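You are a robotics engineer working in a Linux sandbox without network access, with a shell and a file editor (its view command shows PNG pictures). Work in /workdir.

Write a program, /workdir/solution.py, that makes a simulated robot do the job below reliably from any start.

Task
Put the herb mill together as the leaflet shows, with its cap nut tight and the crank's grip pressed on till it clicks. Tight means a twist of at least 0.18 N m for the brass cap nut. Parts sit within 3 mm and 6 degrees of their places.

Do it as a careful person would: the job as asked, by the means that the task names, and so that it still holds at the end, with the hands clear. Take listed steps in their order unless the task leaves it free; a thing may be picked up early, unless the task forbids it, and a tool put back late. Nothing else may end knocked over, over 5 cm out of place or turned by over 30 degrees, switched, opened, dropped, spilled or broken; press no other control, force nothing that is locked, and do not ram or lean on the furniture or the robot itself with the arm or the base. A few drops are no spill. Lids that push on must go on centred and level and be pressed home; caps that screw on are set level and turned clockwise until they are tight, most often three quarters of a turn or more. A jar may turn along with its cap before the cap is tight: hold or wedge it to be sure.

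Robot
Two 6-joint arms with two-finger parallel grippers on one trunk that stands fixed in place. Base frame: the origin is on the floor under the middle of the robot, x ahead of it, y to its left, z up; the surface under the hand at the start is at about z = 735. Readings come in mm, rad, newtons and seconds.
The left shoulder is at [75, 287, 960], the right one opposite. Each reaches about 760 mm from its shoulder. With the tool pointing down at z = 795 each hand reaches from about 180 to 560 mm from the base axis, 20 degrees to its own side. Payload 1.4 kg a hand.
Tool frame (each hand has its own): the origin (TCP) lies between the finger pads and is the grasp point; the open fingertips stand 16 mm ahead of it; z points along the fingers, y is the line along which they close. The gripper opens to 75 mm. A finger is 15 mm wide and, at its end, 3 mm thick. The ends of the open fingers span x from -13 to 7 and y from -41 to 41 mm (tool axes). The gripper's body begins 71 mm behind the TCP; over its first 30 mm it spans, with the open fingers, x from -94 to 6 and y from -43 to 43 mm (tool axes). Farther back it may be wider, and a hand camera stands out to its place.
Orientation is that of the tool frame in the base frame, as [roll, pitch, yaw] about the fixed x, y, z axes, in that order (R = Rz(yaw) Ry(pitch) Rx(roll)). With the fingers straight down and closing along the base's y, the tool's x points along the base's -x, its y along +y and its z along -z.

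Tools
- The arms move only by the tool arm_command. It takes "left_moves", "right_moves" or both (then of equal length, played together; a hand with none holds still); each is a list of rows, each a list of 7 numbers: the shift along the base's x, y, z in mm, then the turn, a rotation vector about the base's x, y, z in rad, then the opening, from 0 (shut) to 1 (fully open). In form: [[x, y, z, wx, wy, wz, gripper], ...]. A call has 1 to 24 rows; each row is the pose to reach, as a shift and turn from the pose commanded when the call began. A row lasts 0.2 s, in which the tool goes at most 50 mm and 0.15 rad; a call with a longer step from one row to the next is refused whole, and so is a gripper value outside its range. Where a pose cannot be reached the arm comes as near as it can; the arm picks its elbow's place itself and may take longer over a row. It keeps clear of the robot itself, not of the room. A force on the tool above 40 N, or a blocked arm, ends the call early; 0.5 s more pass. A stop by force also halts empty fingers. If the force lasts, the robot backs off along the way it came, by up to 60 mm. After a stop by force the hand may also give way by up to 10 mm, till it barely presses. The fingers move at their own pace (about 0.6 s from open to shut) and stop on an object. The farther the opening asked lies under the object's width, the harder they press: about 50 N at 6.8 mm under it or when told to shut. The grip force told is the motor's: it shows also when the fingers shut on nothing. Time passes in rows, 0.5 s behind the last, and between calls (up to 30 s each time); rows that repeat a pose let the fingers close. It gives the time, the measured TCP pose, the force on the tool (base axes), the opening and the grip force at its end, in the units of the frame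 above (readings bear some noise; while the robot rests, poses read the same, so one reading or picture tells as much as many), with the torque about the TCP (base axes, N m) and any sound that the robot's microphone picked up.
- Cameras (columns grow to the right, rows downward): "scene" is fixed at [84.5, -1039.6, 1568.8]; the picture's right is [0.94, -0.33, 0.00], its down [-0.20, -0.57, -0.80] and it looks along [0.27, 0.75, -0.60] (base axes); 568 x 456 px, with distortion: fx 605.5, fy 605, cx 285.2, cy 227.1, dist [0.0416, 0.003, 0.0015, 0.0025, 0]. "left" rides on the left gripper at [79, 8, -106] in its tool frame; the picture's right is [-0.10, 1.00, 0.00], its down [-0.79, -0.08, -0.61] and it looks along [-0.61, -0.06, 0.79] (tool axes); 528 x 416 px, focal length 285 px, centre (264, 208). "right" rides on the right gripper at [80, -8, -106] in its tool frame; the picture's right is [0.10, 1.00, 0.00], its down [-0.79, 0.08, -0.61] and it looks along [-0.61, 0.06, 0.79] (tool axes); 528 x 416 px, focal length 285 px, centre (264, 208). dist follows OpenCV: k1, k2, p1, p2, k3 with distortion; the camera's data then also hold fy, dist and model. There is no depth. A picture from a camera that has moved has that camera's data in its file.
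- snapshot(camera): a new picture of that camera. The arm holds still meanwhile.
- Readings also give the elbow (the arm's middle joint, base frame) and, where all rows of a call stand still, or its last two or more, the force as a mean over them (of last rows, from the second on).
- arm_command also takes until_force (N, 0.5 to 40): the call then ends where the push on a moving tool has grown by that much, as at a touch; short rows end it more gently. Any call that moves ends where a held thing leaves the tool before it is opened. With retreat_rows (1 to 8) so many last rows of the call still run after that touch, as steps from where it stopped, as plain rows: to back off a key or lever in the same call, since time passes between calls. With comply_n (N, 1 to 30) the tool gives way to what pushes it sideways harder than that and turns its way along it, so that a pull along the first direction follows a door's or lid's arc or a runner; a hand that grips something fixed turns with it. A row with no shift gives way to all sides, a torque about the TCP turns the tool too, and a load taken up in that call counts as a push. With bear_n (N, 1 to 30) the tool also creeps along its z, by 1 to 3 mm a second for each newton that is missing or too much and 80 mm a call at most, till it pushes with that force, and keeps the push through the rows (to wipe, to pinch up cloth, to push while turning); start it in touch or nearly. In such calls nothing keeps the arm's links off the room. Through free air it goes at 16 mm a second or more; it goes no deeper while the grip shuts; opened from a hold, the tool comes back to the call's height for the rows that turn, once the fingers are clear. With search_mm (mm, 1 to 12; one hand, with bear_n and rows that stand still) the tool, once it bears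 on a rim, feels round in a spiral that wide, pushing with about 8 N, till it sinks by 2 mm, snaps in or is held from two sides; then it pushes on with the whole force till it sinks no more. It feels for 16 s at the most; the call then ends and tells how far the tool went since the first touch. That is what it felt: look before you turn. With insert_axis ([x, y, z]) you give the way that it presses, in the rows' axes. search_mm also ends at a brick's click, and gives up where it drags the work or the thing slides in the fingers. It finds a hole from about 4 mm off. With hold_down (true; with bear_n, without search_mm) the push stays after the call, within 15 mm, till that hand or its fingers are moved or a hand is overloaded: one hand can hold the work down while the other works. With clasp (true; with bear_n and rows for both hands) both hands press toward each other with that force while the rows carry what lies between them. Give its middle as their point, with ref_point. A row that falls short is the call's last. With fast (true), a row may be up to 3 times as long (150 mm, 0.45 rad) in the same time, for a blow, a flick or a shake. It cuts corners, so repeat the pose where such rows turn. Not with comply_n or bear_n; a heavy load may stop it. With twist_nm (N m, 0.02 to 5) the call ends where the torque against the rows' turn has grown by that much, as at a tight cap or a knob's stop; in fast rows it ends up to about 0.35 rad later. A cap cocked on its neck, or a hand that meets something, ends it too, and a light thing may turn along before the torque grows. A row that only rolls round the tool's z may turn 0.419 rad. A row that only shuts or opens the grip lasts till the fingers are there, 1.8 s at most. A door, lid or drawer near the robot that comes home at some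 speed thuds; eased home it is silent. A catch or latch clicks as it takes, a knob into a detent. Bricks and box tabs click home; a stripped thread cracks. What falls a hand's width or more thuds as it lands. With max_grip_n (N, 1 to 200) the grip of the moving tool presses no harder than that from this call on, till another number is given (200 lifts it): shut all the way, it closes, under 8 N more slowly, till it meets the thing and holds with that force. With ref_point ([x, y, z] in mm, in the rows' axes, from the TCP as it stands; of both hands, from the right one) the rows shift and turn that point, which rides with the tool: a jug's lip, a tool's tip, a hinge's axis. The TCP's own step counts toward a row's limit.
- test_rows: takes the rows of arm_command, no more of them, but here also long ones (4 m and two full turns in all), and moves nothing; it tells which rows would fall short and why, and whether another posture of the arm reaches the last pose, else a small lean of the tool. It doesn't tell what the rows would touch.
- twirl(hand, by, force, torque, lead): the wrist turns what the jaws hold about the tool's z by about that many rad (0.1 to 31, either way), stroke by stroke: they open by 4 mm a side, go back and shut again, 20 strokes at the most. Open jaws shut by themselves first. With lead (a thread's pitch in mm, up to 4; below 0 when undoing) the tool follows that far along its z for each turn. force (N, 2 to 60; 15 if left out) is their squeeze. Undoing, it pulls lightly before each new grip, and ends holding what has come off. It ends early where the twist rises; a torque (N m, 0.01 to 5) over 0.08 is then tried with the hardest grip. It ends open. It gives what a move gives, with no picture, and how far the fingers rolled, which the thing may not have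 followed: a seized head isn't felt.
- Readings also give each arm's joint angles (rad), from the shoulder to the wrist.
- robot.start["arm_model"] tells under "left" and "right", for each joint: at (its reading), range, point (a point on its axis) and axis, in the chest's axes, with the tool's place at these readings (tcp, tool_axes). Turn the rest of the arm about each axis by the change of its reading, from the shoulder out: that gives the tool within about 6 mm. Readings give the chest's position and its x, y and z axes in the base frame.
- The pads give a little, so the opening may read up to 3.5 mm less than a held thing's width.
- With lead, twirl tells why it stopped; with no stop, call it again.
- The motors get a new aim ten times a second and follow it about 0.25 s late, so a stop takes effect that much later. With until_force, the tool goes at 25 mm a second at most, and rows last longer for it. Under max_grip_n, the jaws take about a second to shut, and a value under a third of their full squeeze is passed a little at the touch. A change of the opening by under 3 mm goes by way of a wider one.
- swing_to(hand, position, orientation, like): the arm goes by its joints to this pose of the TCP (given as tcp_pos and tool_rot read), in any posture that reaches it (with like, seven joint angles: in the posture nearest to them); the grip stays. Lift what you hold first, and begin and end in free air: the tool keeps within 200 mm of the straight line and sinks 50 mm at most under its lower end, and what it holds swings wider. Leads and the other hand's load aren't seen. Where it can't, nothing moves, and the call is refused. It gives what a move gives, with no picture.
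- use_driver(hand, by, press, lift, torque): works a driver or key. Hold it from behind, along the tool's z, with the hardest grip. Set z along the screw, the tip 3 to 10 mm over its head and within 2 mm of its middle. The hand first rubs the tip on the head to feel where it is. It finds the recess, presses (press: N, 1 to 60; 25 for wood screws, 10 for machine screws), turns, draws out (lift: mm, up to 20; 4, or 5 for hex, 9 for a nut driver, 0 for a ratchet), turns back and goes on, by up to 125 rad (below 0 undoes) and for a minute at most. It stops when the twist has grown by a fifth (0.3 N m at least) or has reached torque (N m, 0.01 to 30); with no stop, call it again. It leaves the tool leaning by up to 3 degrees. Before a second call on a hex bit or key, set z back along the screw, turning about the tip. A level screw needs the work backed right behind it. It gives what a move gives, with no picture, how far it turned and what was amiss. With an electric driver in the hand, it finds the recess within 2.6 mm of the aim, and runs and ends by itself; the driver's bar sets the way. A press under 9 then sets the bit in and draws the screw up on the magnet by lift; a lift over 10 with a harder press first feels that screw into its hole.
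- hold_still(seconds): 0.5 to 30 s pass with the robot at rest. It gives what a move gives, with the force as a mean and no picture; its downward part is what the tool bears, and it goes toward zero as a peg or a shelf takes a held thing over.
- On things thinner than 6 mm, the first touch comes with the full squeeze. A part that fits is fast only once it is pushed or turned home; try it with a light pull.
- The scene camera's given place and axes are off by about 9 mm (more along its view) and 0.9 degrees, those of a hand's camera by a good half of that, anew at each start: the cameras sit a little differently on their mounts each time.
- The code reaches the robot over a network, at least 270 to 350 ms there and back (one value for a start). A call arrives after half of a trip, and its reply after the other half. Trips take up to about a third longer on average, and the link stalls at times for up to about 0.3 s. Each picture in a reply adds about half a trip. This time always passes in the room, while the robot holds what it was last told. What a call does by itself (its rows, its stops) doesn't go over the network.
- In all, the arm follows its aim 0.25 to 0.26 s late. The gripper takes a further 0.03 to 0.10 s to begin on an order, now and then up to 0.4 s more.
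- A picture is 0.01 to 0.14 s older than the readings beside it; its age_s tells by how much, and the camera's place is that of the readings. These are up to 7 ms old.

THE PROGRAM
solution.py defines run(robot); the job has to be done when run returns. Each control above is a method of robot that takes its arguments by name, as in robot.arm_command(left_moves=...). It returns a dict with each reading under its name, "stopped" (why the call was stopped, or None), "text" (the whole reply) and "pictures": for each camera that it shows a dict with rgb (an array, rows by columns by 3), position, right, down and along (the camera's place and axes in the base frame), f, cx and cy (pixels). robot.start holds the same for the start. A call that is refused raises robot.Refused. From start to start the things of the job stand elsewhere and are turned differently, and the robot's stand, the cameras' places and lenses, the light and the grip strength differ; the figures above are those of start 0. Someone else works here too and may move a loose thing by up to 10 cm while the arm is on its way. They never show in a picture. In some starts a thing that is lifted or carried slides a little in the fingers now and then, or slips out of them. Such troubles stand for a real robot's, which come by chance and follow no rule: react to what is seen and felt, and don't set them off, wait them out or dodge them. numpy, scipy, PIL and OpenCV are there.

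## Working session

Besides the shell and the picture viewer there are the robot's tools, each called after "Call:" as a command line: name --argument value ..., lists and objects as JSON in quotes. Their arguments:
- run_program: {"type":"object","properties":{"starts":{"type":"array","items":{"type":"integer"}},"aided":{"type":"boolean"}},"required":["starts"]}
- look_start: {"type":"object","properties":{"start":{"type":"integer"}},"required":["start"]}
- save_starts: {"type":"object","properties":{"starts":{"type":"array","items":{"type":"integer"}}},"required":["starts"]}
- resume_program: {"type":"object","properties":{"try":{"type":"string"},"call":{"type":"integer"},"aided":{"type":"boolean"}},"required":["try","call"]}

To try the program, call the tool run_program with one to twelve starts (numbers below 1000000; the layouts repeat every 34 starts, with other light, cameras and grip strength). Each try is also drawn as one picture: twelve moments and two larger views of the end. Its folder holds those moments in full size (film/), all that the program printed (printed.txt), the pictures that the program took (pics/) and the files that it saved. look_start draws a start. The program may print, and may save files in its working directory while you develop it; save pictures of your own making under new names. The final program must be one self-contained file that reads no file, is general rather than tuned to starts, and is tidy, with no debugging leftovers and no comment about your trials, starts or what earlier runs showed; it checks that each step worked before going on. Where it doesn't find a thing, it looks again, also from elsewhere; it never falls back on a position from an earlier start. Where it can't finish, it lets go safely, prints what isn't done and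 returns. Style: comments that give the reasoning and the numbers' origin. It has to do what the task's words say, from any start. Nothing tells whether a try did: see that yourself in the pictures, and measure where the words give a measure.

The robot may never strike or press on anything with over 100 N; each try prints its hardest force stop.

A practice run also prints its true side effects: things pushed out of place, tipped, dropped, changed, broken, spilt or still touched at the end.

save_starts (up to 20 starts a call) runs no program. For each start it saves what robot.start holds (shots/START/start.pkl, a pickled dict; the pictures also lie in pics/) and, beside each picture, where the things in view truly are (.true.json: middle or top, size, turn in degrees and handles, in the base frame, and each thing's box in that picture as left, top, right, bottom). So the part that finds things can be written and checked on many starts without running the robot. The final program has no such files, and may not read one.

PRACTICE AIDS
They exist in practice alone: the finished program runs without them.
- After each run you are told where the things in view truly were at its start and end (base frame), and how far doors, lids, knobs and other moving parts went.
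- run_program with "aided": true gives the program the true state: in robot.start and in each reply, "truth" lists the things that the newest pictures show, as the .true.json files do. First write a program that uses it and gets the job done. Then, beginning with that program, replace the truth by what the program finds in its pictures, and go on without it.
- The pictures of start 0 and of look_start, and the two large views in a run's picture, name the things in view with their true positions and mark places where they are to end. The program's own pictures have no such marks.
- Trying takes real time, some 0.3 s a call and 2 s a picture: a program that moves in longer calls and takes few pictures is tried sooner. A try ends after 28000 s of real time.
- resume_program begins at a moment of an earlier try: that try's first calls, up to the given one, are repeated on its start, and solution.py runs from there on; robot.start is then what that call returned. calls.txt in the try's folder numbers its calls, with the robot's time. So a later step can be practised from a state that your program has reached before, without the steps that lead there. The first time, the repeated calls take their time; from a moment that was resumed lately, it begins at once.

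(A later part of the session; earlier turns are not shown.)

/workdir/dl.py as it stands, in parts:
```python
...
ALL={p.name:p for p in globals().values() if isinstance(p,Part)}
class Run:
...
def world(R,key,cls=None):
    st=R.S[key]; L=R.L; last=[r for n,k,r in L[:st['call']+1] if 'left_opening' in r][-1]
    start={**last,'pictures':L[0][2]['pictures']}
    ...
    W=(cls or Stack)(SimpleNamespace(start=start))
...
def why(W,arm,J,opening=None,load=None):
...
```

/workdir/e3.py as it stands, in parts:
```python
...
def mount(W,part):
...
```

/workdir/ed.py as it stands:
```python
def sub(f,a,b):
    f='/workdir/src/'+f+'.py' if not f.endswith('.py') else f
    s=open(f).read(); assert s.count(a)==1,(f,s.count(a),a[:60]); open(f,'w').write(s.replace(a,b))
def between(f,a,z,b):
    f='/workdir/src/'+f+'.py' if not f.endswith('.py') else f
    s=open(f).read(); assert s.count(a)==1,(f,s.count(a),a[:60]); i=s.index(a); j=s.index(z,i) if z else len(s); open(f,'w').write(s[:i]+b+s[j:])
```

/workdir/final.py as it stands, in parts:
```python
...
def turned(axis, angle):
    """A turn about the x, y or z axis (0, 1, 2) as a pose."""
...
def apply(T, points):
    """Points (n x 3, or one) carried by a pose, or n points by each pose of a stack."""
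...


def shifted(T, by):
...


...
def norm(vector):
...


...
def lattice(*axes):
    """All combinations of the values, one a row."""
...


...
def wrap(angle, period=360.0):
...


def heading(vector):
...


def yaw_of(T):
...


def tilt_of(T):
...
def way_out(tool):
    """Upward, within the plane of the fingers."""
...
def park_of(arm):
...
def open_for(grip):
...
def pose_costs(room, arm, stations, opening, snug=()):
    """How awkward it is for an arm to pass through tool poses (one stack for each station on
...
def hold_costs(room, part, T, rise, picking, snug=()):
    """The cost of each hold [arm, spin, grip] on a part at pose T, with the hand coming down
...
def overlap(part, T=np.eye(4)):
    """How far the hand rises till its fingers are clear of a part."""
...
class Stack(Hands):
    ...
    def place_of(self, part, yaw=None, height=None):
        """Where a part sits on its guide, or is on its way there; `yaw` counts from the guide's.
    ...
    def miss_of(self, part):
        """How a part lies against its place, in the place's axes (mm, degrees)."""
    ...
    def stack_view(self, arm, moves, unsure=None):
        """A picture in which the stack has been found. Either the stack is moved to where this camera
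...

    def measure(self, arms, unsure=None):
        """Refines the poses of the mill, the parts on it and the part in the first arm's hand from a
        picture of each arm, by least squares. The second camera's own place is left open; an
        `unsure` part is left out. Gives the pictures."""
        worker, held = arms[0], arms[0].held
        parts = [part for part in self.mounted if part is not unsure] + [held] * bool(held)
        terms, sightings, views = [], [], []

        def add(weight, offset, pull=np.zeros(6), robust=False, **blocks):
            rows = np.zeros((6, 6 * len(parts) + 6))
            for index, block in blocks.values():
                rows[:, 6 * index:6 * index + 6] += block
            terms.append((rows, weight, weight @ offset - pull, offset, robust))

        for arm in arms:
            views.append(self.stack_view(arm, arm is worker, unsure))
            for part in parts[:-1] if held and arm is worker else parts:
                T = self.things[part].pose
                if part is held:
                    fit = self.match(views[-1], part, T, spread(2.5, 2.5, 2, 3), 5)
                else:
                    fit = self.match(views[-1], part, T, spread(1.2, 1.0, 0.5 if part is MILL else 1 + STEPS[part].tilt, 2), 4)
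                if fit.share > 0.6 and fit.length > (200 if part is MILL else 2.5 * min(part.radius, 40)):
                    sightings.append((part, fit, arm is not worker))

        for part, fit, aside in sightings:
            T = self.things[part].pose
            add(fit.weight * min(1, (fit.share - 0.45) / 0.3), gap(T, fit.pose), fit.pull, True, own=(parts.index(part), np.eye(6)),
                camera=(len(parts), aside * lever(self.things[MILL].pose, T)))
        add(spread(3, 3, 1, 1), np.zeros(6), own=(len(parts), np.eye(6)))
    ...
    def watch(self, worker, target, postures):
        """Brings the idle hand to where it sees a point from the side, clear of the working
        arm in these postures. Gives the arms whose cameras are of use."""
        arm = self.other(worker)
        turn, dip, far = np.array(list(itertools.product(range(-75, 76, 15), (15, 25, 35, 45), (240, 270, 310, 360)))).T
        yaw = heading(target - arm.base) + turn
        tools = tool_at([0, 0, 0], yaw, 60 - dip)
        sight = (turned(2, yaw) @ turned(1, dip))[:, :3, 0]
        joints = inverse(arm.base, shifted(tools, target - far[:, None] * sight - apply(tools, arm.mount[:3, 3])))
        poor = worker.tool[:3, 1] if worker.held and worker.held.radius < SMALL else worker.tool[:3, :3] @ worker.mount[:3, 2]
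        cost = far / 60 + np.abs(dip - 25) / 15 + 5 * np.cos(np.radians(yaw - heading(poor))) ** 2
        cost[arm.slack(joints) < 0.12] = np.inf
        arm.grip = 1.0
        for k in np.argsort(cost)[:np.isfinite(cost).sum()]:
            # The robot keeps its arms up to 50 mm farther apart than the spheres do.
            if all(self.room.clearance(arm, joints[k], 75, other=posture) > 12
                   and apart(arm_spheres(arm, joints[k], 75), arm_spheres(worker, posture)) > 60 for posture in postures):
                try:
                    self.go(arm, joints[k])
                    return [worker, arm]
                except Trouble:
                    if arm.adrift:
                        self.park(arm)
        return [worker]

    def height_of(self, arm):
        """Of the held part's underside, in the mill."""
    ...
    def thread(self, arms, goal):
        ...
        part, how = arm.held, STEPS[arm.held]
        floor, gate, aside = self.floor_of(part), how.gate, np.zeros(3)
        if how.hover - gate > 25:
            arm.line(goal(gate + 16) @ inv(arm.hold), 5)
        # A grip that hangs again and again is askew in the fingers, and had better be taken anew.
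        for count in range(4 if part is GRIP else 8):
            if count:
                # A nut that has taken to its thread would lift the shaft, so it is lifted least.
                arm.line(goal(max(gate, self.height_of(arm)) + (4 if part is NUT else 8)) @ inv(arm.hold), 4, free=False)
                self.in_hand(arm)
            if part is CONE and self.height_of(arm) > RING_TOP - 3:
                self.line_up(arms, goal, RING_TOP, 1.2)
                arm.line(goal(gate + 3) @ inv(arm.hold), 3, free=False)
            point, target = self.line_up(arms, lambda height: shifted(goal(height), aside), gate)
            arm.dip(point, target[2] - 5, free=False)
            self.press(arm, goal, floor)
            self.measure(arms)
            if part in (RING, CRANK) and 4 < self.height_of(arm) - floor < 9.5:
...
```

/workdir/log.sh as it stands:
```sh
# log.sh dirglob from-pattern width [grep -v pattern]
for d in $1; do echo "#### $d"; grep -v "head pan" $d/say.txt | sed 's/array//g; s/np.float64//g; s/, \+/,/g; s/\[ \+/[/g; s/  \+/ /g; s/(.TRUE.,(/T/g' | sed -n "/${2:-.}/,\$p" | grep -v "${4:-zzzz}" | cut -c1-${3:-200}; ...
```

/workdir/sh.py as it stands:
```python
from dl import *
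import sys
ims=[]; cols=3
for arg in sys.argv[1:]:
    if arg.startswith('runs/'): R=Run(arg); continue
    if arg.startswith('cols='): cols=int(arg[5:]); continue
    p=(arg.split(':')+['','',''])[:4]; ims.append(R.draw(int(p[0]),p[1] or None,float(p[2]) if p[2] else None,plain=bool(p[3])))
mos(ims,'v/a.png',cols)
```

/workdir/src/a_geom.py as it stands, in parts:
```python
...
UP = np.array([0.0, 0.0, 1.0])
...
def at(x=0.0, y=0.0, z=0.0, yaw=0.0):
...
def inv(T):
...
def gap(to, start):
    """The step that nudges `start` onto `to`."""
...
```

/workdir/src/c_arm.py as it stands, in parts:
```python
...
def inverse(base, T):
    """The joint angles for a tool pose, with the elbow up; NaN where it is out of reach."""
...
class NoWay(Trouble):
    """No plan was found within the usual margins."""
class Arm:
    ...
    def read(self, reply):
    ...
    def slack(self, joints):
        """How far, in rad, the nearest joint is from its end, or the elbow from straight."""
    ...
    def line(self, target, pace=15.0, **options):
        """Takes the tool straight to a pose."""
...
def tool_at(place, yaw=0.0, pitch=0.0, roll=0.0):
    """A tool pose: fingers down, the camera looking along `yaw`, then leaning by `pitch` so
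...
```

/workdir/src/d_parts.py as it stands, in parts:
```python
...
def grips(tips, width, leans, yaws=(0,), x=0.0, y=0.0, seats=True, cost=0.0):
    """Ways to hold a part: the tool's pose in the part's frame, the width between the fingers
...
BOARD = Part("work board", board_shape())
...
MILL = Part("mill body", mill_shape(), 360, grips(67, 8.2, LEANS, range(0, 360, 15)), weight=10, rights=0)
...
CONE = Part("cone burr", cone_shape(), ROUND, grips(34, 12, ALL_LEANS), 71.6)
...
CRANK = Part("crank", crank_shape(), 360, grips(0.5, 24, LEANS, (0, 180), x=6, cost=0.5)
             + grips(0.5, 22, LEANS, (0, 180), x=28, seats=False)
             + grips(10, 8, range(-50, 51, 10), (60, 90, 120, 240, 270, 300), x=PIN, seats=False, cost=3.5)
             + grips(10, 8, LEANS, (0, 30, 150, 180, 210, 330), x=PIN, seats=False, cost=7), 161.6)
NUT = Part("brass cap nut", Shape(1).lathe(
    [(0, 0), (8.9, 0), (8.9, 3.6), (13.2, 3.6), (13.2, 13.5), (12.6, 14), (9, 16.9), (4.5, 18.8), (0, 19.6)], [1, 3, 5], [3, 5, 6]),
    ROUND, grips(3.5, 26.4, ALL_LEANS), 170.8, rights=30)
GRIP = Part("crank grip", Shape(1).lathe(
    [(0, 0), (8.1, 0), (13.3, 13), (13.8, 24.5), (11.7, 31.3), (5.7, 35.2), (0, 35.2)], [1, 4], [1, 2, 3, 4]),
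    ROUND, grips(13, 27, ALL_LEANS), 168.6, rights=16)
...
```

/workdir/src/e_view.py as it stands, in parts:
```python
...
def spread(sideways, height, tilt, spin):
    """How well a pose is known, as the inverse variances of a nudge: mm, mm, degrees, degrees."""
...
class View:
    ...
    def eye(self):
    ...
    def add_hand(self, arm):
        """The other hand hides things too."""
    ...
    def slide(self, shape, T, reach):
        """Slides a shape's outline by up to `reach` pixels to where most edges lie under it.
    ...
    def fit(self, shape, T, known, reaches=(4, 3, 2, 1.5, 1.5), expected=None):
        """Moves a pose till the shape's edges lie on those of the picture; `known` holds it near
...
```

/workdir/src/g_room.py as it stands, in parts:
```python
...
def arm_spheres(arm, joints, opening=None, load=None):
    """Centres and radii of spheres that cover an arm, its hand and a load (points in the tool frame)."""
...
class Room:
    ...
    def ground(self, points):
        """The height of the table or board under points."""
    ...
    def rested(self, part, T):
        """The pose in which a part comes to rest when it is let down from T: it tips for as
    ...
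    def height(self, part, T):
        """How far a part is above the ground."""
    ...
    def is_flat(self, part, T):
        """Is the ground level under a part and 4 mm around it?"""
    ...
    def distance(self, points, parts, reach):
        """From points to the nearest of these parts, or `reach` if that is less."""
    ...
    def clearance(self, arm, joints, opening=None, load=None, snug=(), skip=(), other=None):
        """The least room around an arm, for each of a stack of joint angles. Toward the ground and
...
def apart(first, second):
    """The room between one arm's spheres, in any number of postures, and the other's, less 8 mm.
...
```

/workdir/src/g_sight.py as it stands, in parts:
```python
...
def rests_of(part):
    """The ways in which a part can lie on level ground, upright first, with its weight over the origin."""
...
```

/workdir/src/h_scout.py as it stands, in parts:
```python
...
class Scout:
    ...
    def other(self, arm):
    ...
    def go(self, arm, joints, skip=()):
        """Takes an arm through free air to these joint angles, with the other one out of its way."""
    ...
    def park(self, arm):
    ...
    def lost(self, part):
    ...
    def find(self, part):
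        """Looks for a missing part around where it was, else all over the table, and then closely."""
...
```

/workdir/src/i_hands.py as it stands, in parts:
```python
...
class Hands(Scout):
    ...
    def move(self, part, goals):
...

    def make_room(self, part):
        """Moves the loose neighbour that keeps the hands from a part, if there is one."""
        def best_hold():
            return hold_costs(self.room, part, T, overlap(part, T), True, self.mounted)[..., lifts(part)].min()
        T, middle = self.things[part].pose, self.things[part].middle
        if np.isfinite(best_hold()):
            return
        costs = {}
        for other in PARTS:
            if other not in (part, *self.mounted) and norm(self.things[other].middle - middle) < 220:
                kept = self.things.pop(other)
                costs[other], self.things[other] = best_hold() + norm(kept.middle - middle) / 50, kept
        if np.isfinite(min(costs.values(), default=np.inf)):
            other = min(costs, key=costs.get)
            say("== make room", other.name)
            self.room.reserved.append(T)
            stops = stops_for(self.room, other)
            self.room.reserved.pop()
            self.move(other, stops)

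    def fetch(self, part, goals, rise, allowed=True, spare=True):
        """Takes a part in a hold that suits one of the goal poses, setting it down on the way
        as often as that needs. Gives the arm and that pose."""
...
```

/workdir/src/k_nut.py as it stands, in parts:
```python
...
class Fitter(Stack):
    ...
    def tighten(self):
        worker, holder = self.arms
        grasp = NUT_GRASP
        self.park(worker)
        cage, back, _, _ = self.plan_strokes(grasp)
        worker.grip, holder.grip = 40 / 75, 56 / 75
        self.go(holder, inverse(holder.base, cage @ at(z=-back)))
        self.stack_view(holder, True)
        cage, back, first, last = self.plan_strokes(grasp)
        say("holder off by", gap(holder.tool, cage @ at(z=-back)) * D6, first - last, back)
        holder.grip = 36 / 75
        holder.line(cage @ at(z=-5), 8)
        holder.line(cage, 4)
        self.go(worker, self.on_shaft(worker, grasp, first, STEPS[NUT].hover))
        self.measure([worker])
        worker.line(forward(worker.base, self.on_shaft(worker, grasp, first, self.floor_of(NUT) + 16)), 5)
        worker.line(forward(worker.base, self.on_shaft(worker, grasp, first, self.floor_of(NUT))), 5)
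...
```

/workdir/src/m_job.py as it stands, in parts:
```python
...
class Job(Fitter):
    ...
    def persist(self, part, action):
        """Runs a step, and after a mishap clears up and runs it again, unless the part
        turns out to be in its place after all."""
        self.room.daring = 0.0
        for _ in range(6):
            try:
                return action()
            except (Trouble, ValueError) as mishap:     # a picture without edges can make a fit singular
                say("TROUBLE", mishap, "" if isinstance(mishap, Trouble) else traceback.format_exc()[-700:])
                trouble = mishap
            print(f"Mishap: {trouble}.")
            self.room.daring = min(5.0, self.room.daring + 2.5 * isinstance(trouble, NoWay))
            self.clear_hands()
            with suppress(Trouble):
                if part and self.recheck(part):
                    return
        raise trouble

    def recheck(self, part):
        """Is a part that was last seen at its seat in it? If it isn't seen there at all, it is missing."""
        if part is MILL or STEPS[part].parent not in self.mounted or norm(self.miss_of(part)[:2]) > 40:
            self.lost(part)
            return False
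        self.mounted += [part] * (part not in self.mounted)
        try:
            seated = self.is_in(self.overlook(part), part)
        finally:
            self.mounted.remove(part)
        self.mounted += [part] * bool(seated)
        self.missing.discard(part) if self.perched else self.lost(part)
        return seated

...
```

```bash
cd /workdir; export OPENBLAS_NUM_THREADS=1; python3 tr.py runs/046_start102 814 830 | cut -c1-150; python3 sh.py runs/046_start102 819:crank:110 820:crank:110 824:crank:110 825:crank:110 829:crank:110 830:crank:110
```

```text
814 snap left []
815 arm_c left 10 [370. 189. 967.] [175.   2.  61.] 26.6 [2.8, -1.3, 0.3] 
816 snap left []
817 arm_c left 11 [369. 190. 967.] [176.   2.  61.] 26.6 [0.7, -0.1, -0.4] 
818 arm_c left 10 [369. 191. 967.] [176.   2.  61.] 26.6 [-1.1, 0.2, -0.8] 
819 arm_c left 9 [369. 191. 967.] [176.   2.  61.] 26.6 [1.0, -0.2, 0.0] 
820 snap left []
821 arm_c left 12 [368. 191. 957.] [178.   2.  61.] 26.6 [-3.2, 0.8, 1.8] 
822 arm_c left 20 [369. 189. 952.] [170.   8.  59.] 26.6 [1.0, -1.6, 4.7] 
823 arm_c left 2 [370. 188. 953.] [170.   8.  59.] 26.6 [1.7, -1.2, 4.5] 
824 arm_c left 9 [374. 185. 950.] [169.   8.  59.] 26.5 [-1.8, -0.2, 8.7] 
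825 snap left []
826 arm_c left 20 [370. 178. 959.] [178.  -0.  61.] 26.5 [-3.1, 2.1, -2.0] 
827 arm_c left 9 [368. 176. 963.] [-179.   -3.   61.] 26.5 [-2.5, 2.9, -1.4] 
828 snap left []
829 arm_c left 6 [368. 177. 962.] [-180.   -3.   61.] 26.5 [3.1, -1.9, 1.6] 
830 snap left []Traceback (most recent call last):
  File "/workdir/sh.py", line 7, in <module>
    p=(arg.split(':')+['','',''])[:4]; ims.append(R.draw(int(p[0]),p[1] or None,float(p[2]) if p[2] else None,plain=bool(p[3])))
                                                  ~~~~~~^^^^^^^^^^^^^^^^^^^^^^^^^^^^^^^^^^^^^^^^^^^^^^^^^^^^^^^^^^^^^^^^^^^^^^^
  File "/workdir/dl.py", line 44, in draw
    v=s.view(i); U=[]
  File "/workdir/dl.py", line 37, in view
    n,k,r=s.L[i]; h=k['camera']; st=s.L[0][2]
                    ~^^^^^^^^^^
KeyError: 'camera'
```

View /workdir/v/a.png

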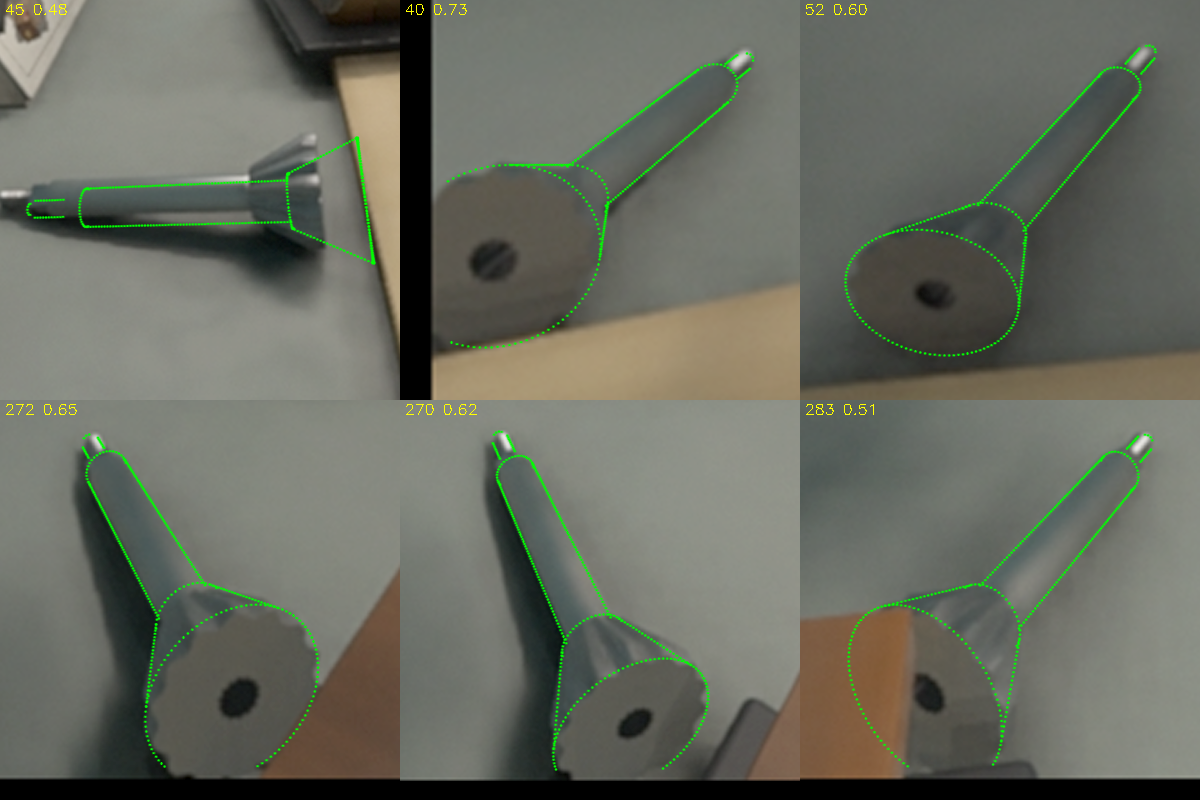

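```bash
cd /workdir; export OPENBLAS_NUM_THREADS=1; python3 tr.py runs/046_start102 965 980 | grep snap | tr '\n' ' '; python3 sh.py runs/046_start102 814:crank:130 820:crank:130 825:crank:130 830:crank:130 972:crank:110 973:crank:110
```

```text
965 snap left [] 966 snap right [] 968 snap left [] 969 snap right [] 972 snap left [] 973 snap right [] 978 snap left [] 979 snap right [] 
```

View /workdir/v/a.png

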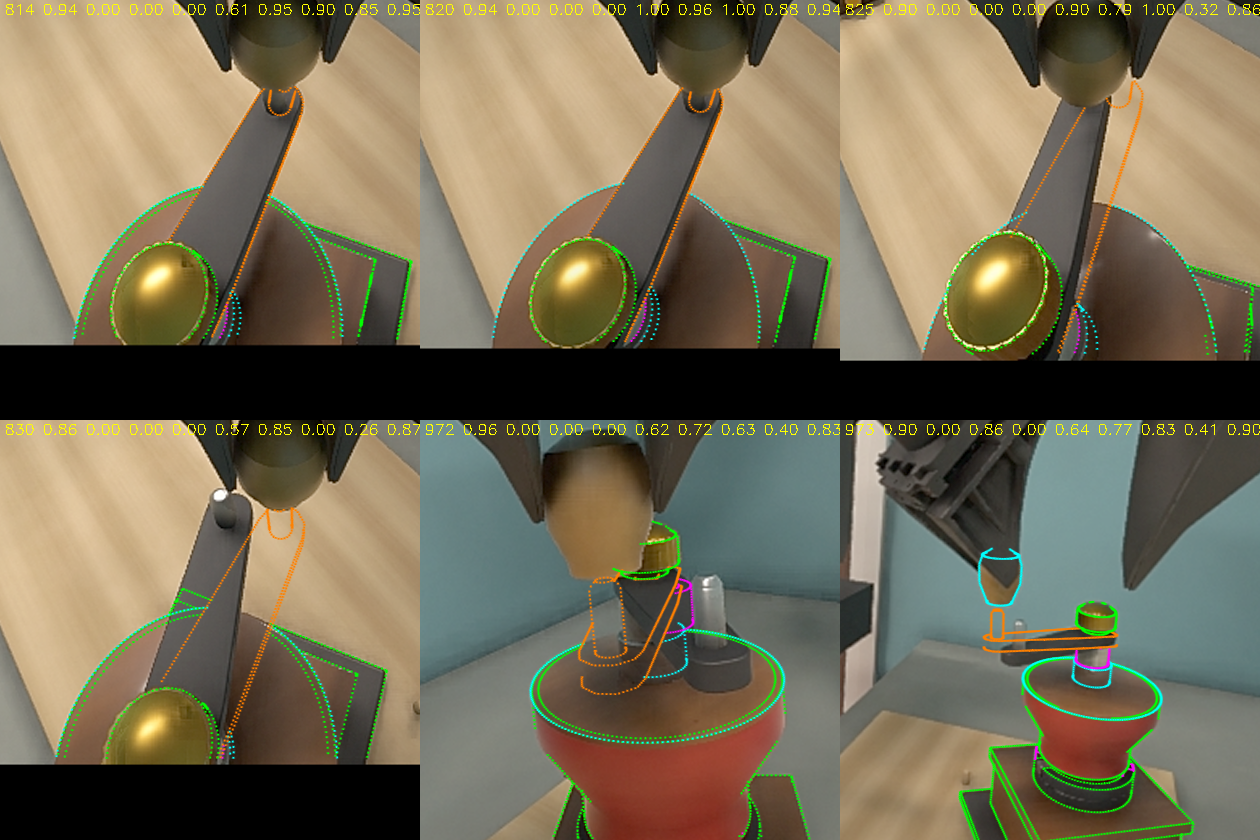

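```bash
cd /workdir; export OPENBLAS_NUM_THREADS=1; cat > a4.py <<'EOF'
exec(open('dl.py').read())
R=Run('runs/046_start102')
W=world(R,'end',Job); T=W.things[GRIP].pose; m=W.things[MILL].pose
print('grip in mill',apply(inv(m)@T,GRIP.middle),'axis',(inv(m)@T)[:3,2].round(2), 'crank',yaw_of(inv(m)@W.things[CRANK].pose))
rows=[]
for a in W.arms:
  for s,sp in enumerate(GRIP.spins):
    for k,g in enumerate(GRIP.grips):
        t=T@sp@g.tool; J=inverse(a.base,np.array([t,shifted(t,overlap(GRIP,T)*way_out(t)),t@at(z=-70)])); sl=a.slack(J)
        if sl.min()>0.0:
            c=[W.room.clearance(a,j,o,None,(GRIP,*W.mounted),other=park_of(W.other(a))) for j,o in zip(J,[open_for(g)]*2+[75])]
            rows.append((min(c[:2]),a.hand,s,g.lean,sl.min().round(2),[why(W,a,j,o) for j,o in zip(J,[open_for(g)]*2+[75])]))
for r in sorted(rows,key=lambda r:-r[0])[:8]: print(np.round(r[0]),*r[1:])
# watcher
W=world(R,'putting the crank grip in place',Job); worker,arm=W.arms
worker.read(R.L[815][2]); worker.held=GRIP; worker.hold=inv(GRIP.grips[12].tool); worker.grip=0
target=W.place_of(GRIP,0,197)[:3,3]; postures=[worker.joints]
turn, dip, far = np.array(list(itertools.product(range(-90, 91, 15), (5,15, 25, 35, 45), (240, 270, 310, 360,410)))).T
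yaw = heading(target - arm.base) + turn
tools = tool_at([0, 0, 0], yaw, 60 - dip); sight = (turned(2, yaw) @ turned(1, dip))[:, :3, 0]
joints = inverse(arm.base, shifted(tools, target - far[:, None] * sight - apply(tools, arm.mount[:3, 3])))
ok=np.nonzero(arm.slack(joints)>0.12)[0]
print(len(ok),[(int(turn[k]),int(dip[k]),int(far[k]),int(W.room.clearance(arm,joints[k],75,other=postures[0])),int(apart(arm_spheres(arm,joints[k],75),arm_spheres(worker,postures[0])))) for k in ok if W.room.clearance(arm,joints[k],75,other=postures[0])>12])
EOF
python3 a4.py 2>&1 | cut -c1-1500 | head -20; grep -c "" /dev/null; for d in runs/04[456]_start*; do echo -n "$d: "; grep -E "aim|STEP putting the crank grip|STEP pressing" $d/say.txt | sed -n '/STEP putting the crank grip/,/STEP pressing/p' | grep aim | awk '{n++} /grip/{w++} END{printf "%d aims, %d with grip seen from side; ", n, w}'; sed -n '/STEP putting the crank grip/,/STEP pressing/p' $d/say.txt | grep -c pressed; done
```

```text
grip in mill [70.8 -1.7 17.2] axis [ 0. -0.  1.] crank -2.9866657987553267
-30.0 right 15 50 0.8 [{'board': 3.6, 'opper': -2.4, ' body': -2.8, 'r lid': -2.4, 'crank': 0.2}, {' body': -3.0, 'crank': -7.4}, {}]
-30.0 left 13 50 0.42 [{'board': 3.8, ' body': 2.6, 'crank': 0.2}, {' body': 3.5, 'crank': -7.6}, {}]
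-30.0 left 14 50 0.11 [{'board': 3.7, ' body': 0.6, 'crank': 0.2}, {' body': -1.1, 'crank': -7.6}, {}]
-30.0 right 13 50 0.86 [{'board': 3.8, ' body': 2.6, 'crank': 0.2}, {' body': 3.5, 'crank': -7.6}, {}]
-30.0 right 14 50 0.78 [{'board': 3.7, ' body': 0.6, 'crank': 0.2}, {' body': -1.1, 'crank': -7.6}, {}]
-31.0 left 12 50 0.22 [{'board': 3.9, ' body': 2.3, 'crank': 0.2}, {' body': 2.7, 'crank': -7.8}, {'fixed': -2.9}]
-31.0 right 11 50 0.5 [{' body': -0.2, 'crank': 0.1}, {' body': -1.4, 'crank': -7.8}, {'fixed': -16.0}]
-31.0 right 12 50 0.68 [{'board': 3.9, ' body': 2.3, 'crank': 0.2}, {' body': 2.7, 'crank': -7.8}, {'fixed': -2.9}]
99 [(-45, 5, 270, 19, 19), (-45, 5, 310, 26, 43), (-45, 5, 360, 26, 43), (-45, 5, 410, 26, 35), (-45, 15, 360, 26, 27), (-30, 5, 270, 15, 15), (-30, 5, 310, 26, 40), (-30, 5, 360, 26, 81), (-30, 5, 410, 26, 107), (-30, 15, 360, 26, 44), (-30, 15, 410, 26, 90), (-30, 25, 410, 26, 58), (-15, 5, 310, 26, 36), (-15, 5, 360, 26, 80), (-15, 5, 410, 26, 126), (-15, 15, 360, 26, 45), (-15, 15, 410, 26, 91), (-15, 25, 360, 14, 14), (-15, 25, 410, 26, 60), (0, 5, 310, 26, 34), (0, 5, 360, 26, 79), (0, 5, 410, 26, 127), (0, 15, 360, 26, 43), (0, 15, 410, 26, 92), (0, 25, 360, 12, 12), (0, 25, 410, 26, 60), (15, 5, 310, 26, 43), (15, 5, 360, 26, 87), (15, 5, 410, 26, 133), (15, 15, 360, 26, 51), (15, 15, 410, 26, 97), (15, 25, 360, 17, 17), (15, 25, 410, 26, 65), (30, 5, 270, 26, 27), (30, 5, 310, 26, 57), (30, 5, 360, 26, 100), (30, 5, 410, 26, 146), (30, 15, 310, 22, 22), (30, 15, 360, 26, 64), (30, 15, 410, 26, 111), (30, 25, 360, 26, 30), (30, 25, 410, 26, 78), (45, 5, 240, 15, 15), (45, 5, 270, 26, 43), (45, 5, 310, 26, 74), (45, 5, 360, 26, 118), (45, 5, 410, 26, 165), (45, 15, 270, 12, 12), (45, 15, 310, 26, 41), (45, 15, 360, 26, 84)]
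0
runs/044_start36: 4 aims, 0 with grip seen from side; 1
runs/044_start38: 0 aims, 0 with grip seen from side; 0
runs/044_start40: 2 aims, 2 with grip seen from side; 1
runs/044_start42: 2 aims, 2 with grip seen from side; 1
runs/044_start47: 4 aims, 4 with grip seen from side; 1
runs/044_start52: 4 aims, 0 with grip seen from side; 1
runs/044_start54: 2 aims, 2 with grip seen from side; 1
runs/044_start62: 3 aims, 3 with grip seen from side; 1
runs/044_start65: 2 aims, 2 with grip seen from side; 1
runs/044_start66: 4 aims, 4 with grip seen from side; 1
runs/045_start38: 3 aims, 3 with grip seen from side; 1
runs/045_start40: 3 aims, 3 with grip seen from side; 1
runs/045_start47: 5 aims, 5 with grip seen from side; 1
runs/045_start60: 3 aims, 3 with grip seen from side; 1
runs/046_start102: 13 aims, 5 with grip seen from side; 4
runs/046_start103: 2 aims, 2 with grip seen from side; 1
runs/046_start107: 2 aims, 2 with grip seen from side; 1
runs/046_start109: 3 aims, 0 with grip seen from side; 1
runs/046_start111: 2 aims, 2 with grip seen from side; 1
runs/046_start113: 5 aims, 5 with grip seen from side; 1
runs/046_start114: 14 aims, 0 with grip seen from side; 3
runs/046_start116: 5 aims, 5 with grip seen from side; 1
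```

```bash
cd /workdir; export OPENBLAS_NUM_THREADS=1; sh log.sh runs/046_start102 '^.1096' 170 | head -14; cat > a4.py <<'EOF'
exec(open('dl.py').read())
R=Run('runs/046_start102')
W=world(R,'end',Job); m=W.things[MILL].pose
print(m[:3,3],yaw_of(m))
rest=rests_of(GRIP)[1]; print(len(rests_of(GRIP)),[round(tilt_of(r)) for r in rests_of(GRIP)])
for place in ((345.6,169.7),):
  for yaw in range(0,360,30):
    T=W.room.rested(GRIP,at(*place,744,yaw)@rest); W.things[GRIP].pose=T
    c=hold_costs(W.room,GRIP,T,overlap(GRIP,T),True,W.mounted)
    best=[]
    for a in W.arms:
        tools=(T@GRIP.spins[:,None]@np.array([g.tool for g in GRIP.grips])).reshape(-1,4,4)
        J=inverse(a.base,np.array([tools,shifted(tools,overlap(GRIP,T)*way_out(tools)),tools@at(z=-70)])); ok=a.slack(J).min(0)>0.03
        cl=np.array([W.room.clearance(a,j[ok],o,None,(GRIP,*W.mounted),other=park_of(W.other(a))) for j,o in zip(J,(43,43,75))])
        k=cl.min(0).argmax(); best.append((a.hand[0],cl[:,k].round(),[why(W,a,j[ok][k],o) for j,o in zip(J,(43,43,75))]))
    print(yaw,round(yaw_of(T)),apply(inv(m)@T,GRIP.middle),round(c.min(),1),max(best,key=lambda b:b[1].min()))
EOF
python3 a4.py 2>&1 | cut -c1-260 | head -20; python3 sh.py runs/046_start102 1092::264:p 1094::264:p 1100::264:p
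```

```text
#### runs/046_start102
[1096 2468/393] seen crank grip 0.61 (([345.9,169.9,760.1]),-158,82) 
[1100 2472/394] seen crank grip 0.76 (([345.6,169.7,760. ]),-158,82) 
[1100 2473/395] TROUBLE no hand can take the crank grip where it lies 
[1107 2483/398] sits? crank grip 0.50 inf [0. 0. 0. 0. 0. 0.] 
[1114 2491/399] seen crank grip 0.61 (([344.1,172. ,758.6]),-158,83) 
[1118 2495/400] seen crank grip 0.77 (([344. ,171.8,759. ]),-157,82) 
[1118 2496/401] TROUBLE no hand can take the crank grip where it lies 
[1125 2505/404] sits? crank grip 0.50 inf [0. 0. 0. 0. 0. 0.] 
[1132 2514/405] seen crank grip 0.63 (([345. ,172.5,757.4]),-156,84) 
[1136 2518/406] seen crank grip 0.74 (([345. ,171.6,756.8]),-158,82) 
[1136 2519/407] TROUBLE no hand can take the crank grip where it lies 
[1143 2528/410] sits? crank grip 0.50 inf [0. 0. 0. 0. 0. 0.] 
[1143 2528/410] GAVE UP putting the crank grip in place no hand can take the crank grip where it lies 
[437.7 207.5 743.6] -149.62253278671287
3 [0, 88, 180]
0 -11 [ 99.2 -14.3  12.3] inf ('l', array([-17.,  26.,  -0.]), [{'board': -4.2, 'table': -1.9}, {}, {'fixed': 1.5}])
30 19 [ 99.3 -14.1  12.3] inf ('l', array([-11.,  -0.,  -4.]), [{'board': -2.8}, {'crank': -0.0}, {'fixed': -2.2}])
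60 49 [ 99.2 -13.8  12.4] 6.3 ('l', array([ 6., 26., 12.]), [{'board': 1.5}, {}, {'crank': 2.9}])
90 79 [ 99.  -13.6  12.4] 8.4 ('l', array([ 1., 26., 26.]), [{'board': 0.2, ' body': 3.5}, {}, {}])
120 109 [ 98.8 -13.5  12.4] inf ('l', array([-4., 26., 26.]), [{'board': -0.9, ' body': 3.4}, {}, {}])
150 139 [ 98.5 -13.6  12.4] 6.7 ('r', array([ 3., 23., 11.]), [{'board': 0.7}, {}, {}])
180 169 [ 98.3 -13.8  12.4] inf ('r', array([-16.,  26.,  26.]), [{'board': -4.0, ' body': -4.0, 'table': 0.5}, {}, {}])
210 -161 [ 98.2 -14.1  12.4] inf ('l', array([-9., -5., -7.]), [{'board': -2.3, 'opper': 0.8, 'r lid': 0.9}, {'crank': -1.2}, {'fixed': -5.3}])
240 -131 [ 98.3 -14.3  12.4] 4.0 ('l', array([10., 21., 26.]), [{'board': 2.6, 'crank': 3.4}, {}, {}])
270 -101 [ 98.5 -14.5  12.4] 4.0 ('l', array([10., 26., 26.]), [{'board': 2.6}, {}, {}])
300 -71 [ 98.8 -14.6  12.3] inf ('l', array([-2., 25., 14.]), [{'board': 2.6, ' body': -0.5}, {}, {'opper': 3.9, 'r lid': 3.5}])
330 -41 [ 99.  -14.5  12.3] inf ('r', array([-5., 26., 26.]), [{'board': -1.3}, {}, {}])
```

View /workdir/v/a.png

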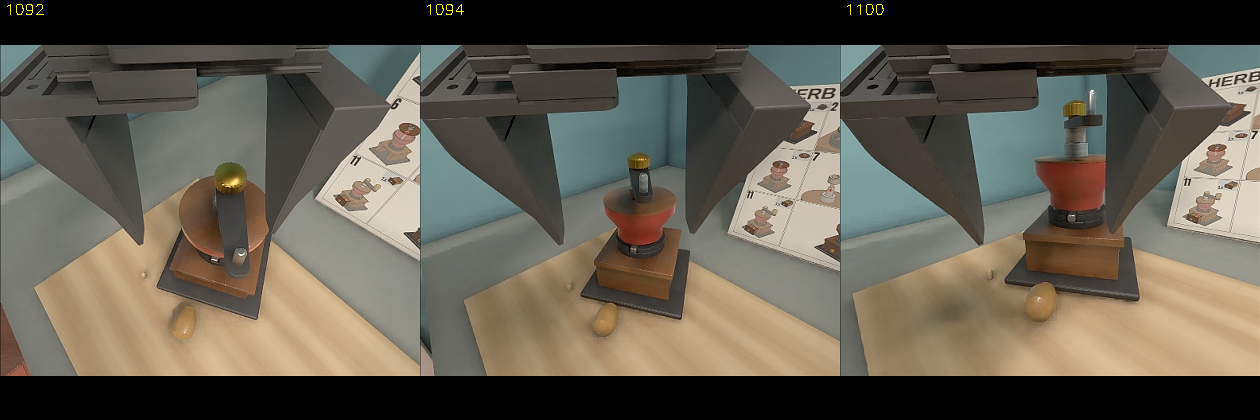

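```bash
cd /workdir; export OPENBLAS_NUM_THREADS=1; cp -r src src_046; cat > p7.py <<'EOF'
from ed import *
sub('j_stack','''    def measure(self, arms, unsure=None):''','''    def find_crank(self, view):
        """A push on its pin swings the crank round, and the shaft with it. Where it no longer
        fits a picture, it is sought at every turn."""
        def match(swing):
            return self.match(view, CRANK, swing @ self.things[CRANK].pose, spread(1.2, 1, 3, 3), 4)
        now, shaft = match(np.eye(4)), self.things[CONE].pose
        if now.share > 0.6 or now.length < 100:
            return
        swings = shaft @ turned(2, np.arange(0, 360, 4)) @ inv(shaft)
        likely = np.argsort([-view.slide(CRANK.shape, swing @ self.things[CRANK].pose, 3)[0] for swing in swings])[:6]
        shares = [fit.share * (fit.length > 100) for fit in map(match, swings[likely])]
        say("crank sought", now.share, wrap(4 * likely), np.round(shares, 2).tolist())
        if max(shares) > max(0.68, now.share + 0.2):
            for part in {CONE, CRANK, NUT, GRIP} & set(self.mounted):
                self.things[part].pose = swings[likely[np.argmax(shares)]] @ self.things[part].pose

    def measure(self, arms, unsure=None):''')
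sub('j_stack','        terms, sightings, views = [], [], []\n','''        views, terms, sightings = [self.stack_view(arm, arm is worker, unsure) for arm in arms], [], []
        for view in views if CRANK in self.mounted and unsure is not CRANK else ():
            self.find_crank(view)
''')
sub('j_stack','''        for arm in arms:
            views.append(self.stack_view(arm, arm is worker, unsure))
''','''        for arm, view in zip(arms, views):
''')
sub('j_stack','fit = self.match(views[-1], part, T, spread(2.5','fit = self.match(view, part, T, spread(2.5')
sub('j_stack','fit = self.match(views[-1], part, T, spread(1.2','fit = self.match(view, part, T, spread(1.2')
sub('j_stack','np.array(list(itertools.product(range(-75, 76, 15), (15, 25, 35, 45), (240, 270, 310, 360)))).T','lattice(range(-75, 76, 15), range(5, 46, 10), (240, 270, 310, 360, 410)).T')
sub('j_stack','''                arm.line(goal(max(gate, self.height_of(arm)) + (4 if part is NUT else 8)) @ inv(arm.hold), 4, free=False)
''','''                clear = max(gate, self.height_of(arm)) + (4 if part is NUT else 8)
                if norm(self.miss_of(part)[:2]) > 8:        # it is beside its guide
                    arm.line(shifted(arm.tool, (clear - self.height_of(arm)) * UP), 4, free=False)
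                arm.line(goal(clear) @ inv(arm.hold), 4, free=False)
''')
sub('k_nut','        self.stack_view(holder, True)\n','        self.measure([holder])\n')
sub('m_job','''or norm(self.miss_of(part)[:2]) > 40:
            self.lost(part)''','''or norm(self.miss_of(part)[:3] / [1, 1, 3]) > 40:
            self.lost(part)''')
sub('m_job','''        for _ in range(6):
            try:
                return action()''','''        for _ in range(9):
            try:
                return action()''')
sub('i_hands','''    def make_room(self, part):
        """Moves the loose neighbour that keeps the hands from a part, if there is one."""
''','''    def rake(self, part):
        """Pushes a part 50 mm along the ground, with the shut fingertips, to where a hand can take it."""
        T, middle, best = self.things[part].pose, self.things[part].middle, (np.inf, None)
        skin, others = apply(T, part.skin), [other for other in self.things if other not in (part, BOARD)]
        yaw, lean, roll = lattice(range(0, 360, 30), range(-20, 61, 20), (-20, 0, 20)).T
        for way in turned(2, np.arange(0, 360, 30))[:, :3, 0]:
            end, swept = shifted(T, 50 * way), skin + np.array([15, 30, 50])[:, None, None] * way
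            if not self.room.is_flat(part, end) or self.room.height(part, end) < -3 or self.room.distance(swept, others, 9).min() < 2:
                continue
            # The fingertips begin 14 mm behind the part, with their middle 8 mm above the ground.
            tip = middle + way * (((skin - middle) @ way).min() - 14)
            tip[2] = self.room.ground(tip + np.arange(0, 65, 8)[:, None] * way).max() + 8
            tools = tool_at(tip, yaw, lean, roll) @ at(1.7, 0, -16.3)
            stations = np.array([shifted(tools, by) for by in (35 * UP, 0, 58 * way, 50 * way + 35 * UP)])
            taking, kept = hold_costs(self.room, part, end, overlap(part, end), True).min(), self.things[part]
            for arm in self.arms if np.isfinite(taking) else ():
                cost = taking + (np.abs(lean) + np.abs(roll)) / 30 + pose_costs(self.room, arm, stations[:2], 0, (part, *self.mounted))
                del self.things[part]
                cost += pose_costs(self.room, arm, stations[2:], 0, self.mounted)
                self.things[part] = kept
                best = min(best, (cost.min(), (arm, stations[:, cost.argmin()], end)), key=lambda found: found[0])
        if best[1] is None:
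            raise NoWay(f"no hand can take or push the {part.name} where it lies")
        arm, stations, end = best[1]
        say("== rake", part.name, arm.hand, best[0], gap(end, T)[:2], tilt_of(stations[0]))
        self.park(self.other(arm))
        arm.grip = 0.0
        self.go(arm, inverse(arm.base, stations[0]))
        arm.line(stations[1], 6)
        arm.line(stations[2], 3, free=False)
        arm.line(stations[3], 6, free=False)
        self.things[part].pose = end
        self.lost(part)
        self.find(part)

    def make_room(self, part):
        """Moves the loose neighbour that keeps the hands from a part, or as a last resort the part itself."""
''')
sub('i_hands','''            self.move(other, stops)
''','''            self.move(other, stops)
        elif self.room.daring:
            self.rake(part)
''')
EOF
python3 p7.py; cat > a5.py <<'EOF'
exec(open('dl.py').read())
def say(*a): print('   ',*a)
R=Run('runs/046_start102')
# re-finding the crank
for i in (825,830,832,858,972,973,1057,1058):
    if R.L[i][0]!='snapshot': continue
    W=world(R,'putting the crank grip in place',Job); v=R.view(i); v.add_hand(W.other(W.arms[v.arm.hand=='right'])) if 0 else 0
    for n in v.notes:
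        if n['part'] in ALL and ALL[n['part']] in W.mounted: W.things[ALL[n['part']]].pose=n['T']
    del W.things[GRIP]
    t=time.time(); W.find_crank(v); print(i,v.arm.hand,round(yaw_of(inv(W.things[MILL].pose)@W.things[CRANK].pose),1),round(time.time()-t,1))
# raking
class Stop(Exception): pass
W=world(R,'end',Job); W.room.daring=2.5
def stop(*a): raise Stop
W.park=stop
for place in ((345.6,169.7),(362,160),(410,290)):
  for yaw in (0,30,120,180,210,330):
    T=W.room.rested(GRIP,at(*place,744,yaw)@rests_of(GRIP)[1]); W.things[GRIP].pose=T; t=time.time()
    try: W.make_room(GRIP); print(place,yaw,'can be taken')
    except Stop: pass
    except Trouble as e: print(place,yaw,e)
print(time.time()-t)
EOF
python3 a5.py 2>&1 | cut -c1-200 | head -50
```

```text
    crank sought 0.33177134 [-156. -148.    8. -152. -132.   12.] [0.0, 0.0, 0.7699999809265137, 0.0, 0.0, 0.7599999904632568]
825 left 3.5 0.7
    crank sought 0.263415 [  16.  156. -172. -128. -136.  152.] [0.8700000047683716, 0.0, 0.0, 0.0, 0.0, 0.0]
830 left 12.0 0.6
    crank sought 0.30809033 [  16.  168. -176. -144. -180. -156.] [0.8600000143051147, 0.0, 0.0, 0.0, 0.0, 0.0]
832 left 13.1 0.7
    crank sought 0.3350534 [  16. -156. -144. -148.   20. -168.] [0.8700000047683716, 0.6299999952316284, 0.6800000071525574, 0.6700000166893005, 0.6100000143051147, 0.7900000214576721]
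858 left 13.7 0.7
    crank sought 0.39506716 [  20. -180.  176.   12.   16. -168.] [0.800000011920929, 0.5799999833106995, 0.6200000047683716, 0.41999998688697815, 0.5199999809265137, 0.5400000214576721]
972 left 17.7 0.8
    crank sought 0.42430016 [24. 20. 28. 16. 36. 32.] [0.8500000238418579, 0.7900000214576721, 0.8500000238418579, 0.7900000214576721, 0.47999998927116394, 0.4399999976158142]
973 right 25.7 0.7
    crank sought 0.4061342 [  24.   20.  176. -168.   12.   16.] [0.75, 0.7300000190734863, 0.5699999928474426, 0.5400000214576721, 0.4000000059604645, 0.4399999976158142]
1057 left 21.2 0.9
    crank sought 0.41697177 [24. 28. 20. 36. 32. 16.] [0.8600000143051147, 0.8600000143051147, 0.8299999833106995, 0.38999998569488525, 0.8399999737739563, 0.8500000238418579]
1058 right 25.2 0.9
    == rake crank grip right 11.807165968869025 [-25.   43.3] 160.00000000000003
    == rake crank grip right 7.709613690366366 [ 25.  -43.3] 160.00000000000003
    == rake crank grip right 5.428573519388835 [  0. -50.] 160.00000000000003
    == rake crank grip right 6.732878959431416 [  0. -50.] 160.00000000000003
    == rake crank grip right 6.192072566393456 [ 25.  -43.3] 152.00910928221717
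    == rake crank grip right 5.999543981888134 [  0. -50.] 160.00000000000003
    == rake crank grip right 11.632755959859798 [  0. -50.] 160.00000000000003
    == rake crank grip right 7.244297134292098 [ 25.  -43.3] 160.00000000000003
    == rake crank grip left 9.362879689659955 [ 25.  -43.3] 160.00000000000003
    == rake crank grip right 10.226217434913933 [  0. -50.] 160.00000000000003
    == rake crank grip right 6.222444573083938 [ 25.  -43.3] 160.00000000000003
    == rake crank grip right 11.255571036282149 [  0. -50.] 136.04179299738223
(410, 290) 0 no hand can take or push the crank grip where it lies
    == rake crank grip left 8.528147923957993 [43.3 25. ] 152.00910928221717
(410, 290) 120 can be taken
(410, 290) 180 no hand can take or push the crank grip where it lies
(410, 290) 210 no hand can take or push the crank grip where it lies
(410, 290) 330 can be taken
0.2919046878814697
```

```bash
cd /workdir; ls; wc -l src/*.py; grep -n "find_crank" -r src | head
```

```text
a1.py
a2.py
a3.py
a4.py
a5.py
aims.py
cal.pkl
cal2.pkl
cal3.pkl
d1.py
d2.py
d3.py
d4.py
d5.py
dev_head.py
dfit.py
dl.py
dv.py
e1.py
e10.py
e10f.py
e11.py
e12.py
e13.py
e14.py
e15.py
e16.py
e17.py
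e18.py
e19.py
e2.py
e3.py
e4.py
e5.py
e6.py
e7.py
e8.py
e9.py
e_head.py
e_setup.py
ed.py
f1.py
f2.py
fake.py
final.py
fk2.py
fs.py
kin.py
lag.py
last.sh
lib0.py
log.sh
m2.py
m3.py
m4.py
m5.py
m_mill.py
mk.py
mkset.py
mos.py
mv.py
n1.py
n2.py
n3.py
p1.py
p2.py
p3.py
p4.py
p5.py
p6.py
p7.py
pics
q1.py
q2.py
q3.py
q4.py
q5.py
q6.py
q7.py
q8.py
refit.py
rp.py
runs
sets
sh.py
shots
sl.py
solution.py
src
src_042
src_043
src_044
src_046
start0
strip.py
t1.py
t10.py
t11.py
t12.py
t2.py
t3.py
t4.py
t5.py
t6.py
t7.py
t8.py
t9.py
tab.py
tr.py
v
z1.py
z2.py
   111 src/a_geom.py
   181 src/b_shape.py
   276 src/c_arm.py
   155 src/d_parts.py
   195 src/e_view.py
    89 src/f_calib.py
   157 src/g_room.py
   225 src/g_sight.py
   143 src/h_plan.py
   179 src/h_scout.py
   216 src/i_hands.py
   325 src/j_stack.py
   288 src/k_nut.py
   167 src/m_job.py
    23 src/z_run.py
  2730 total
src/j_stack.py:75:    def find_crank(self, view):
src/j_stack.py:99:            self.find_crank(view)
```

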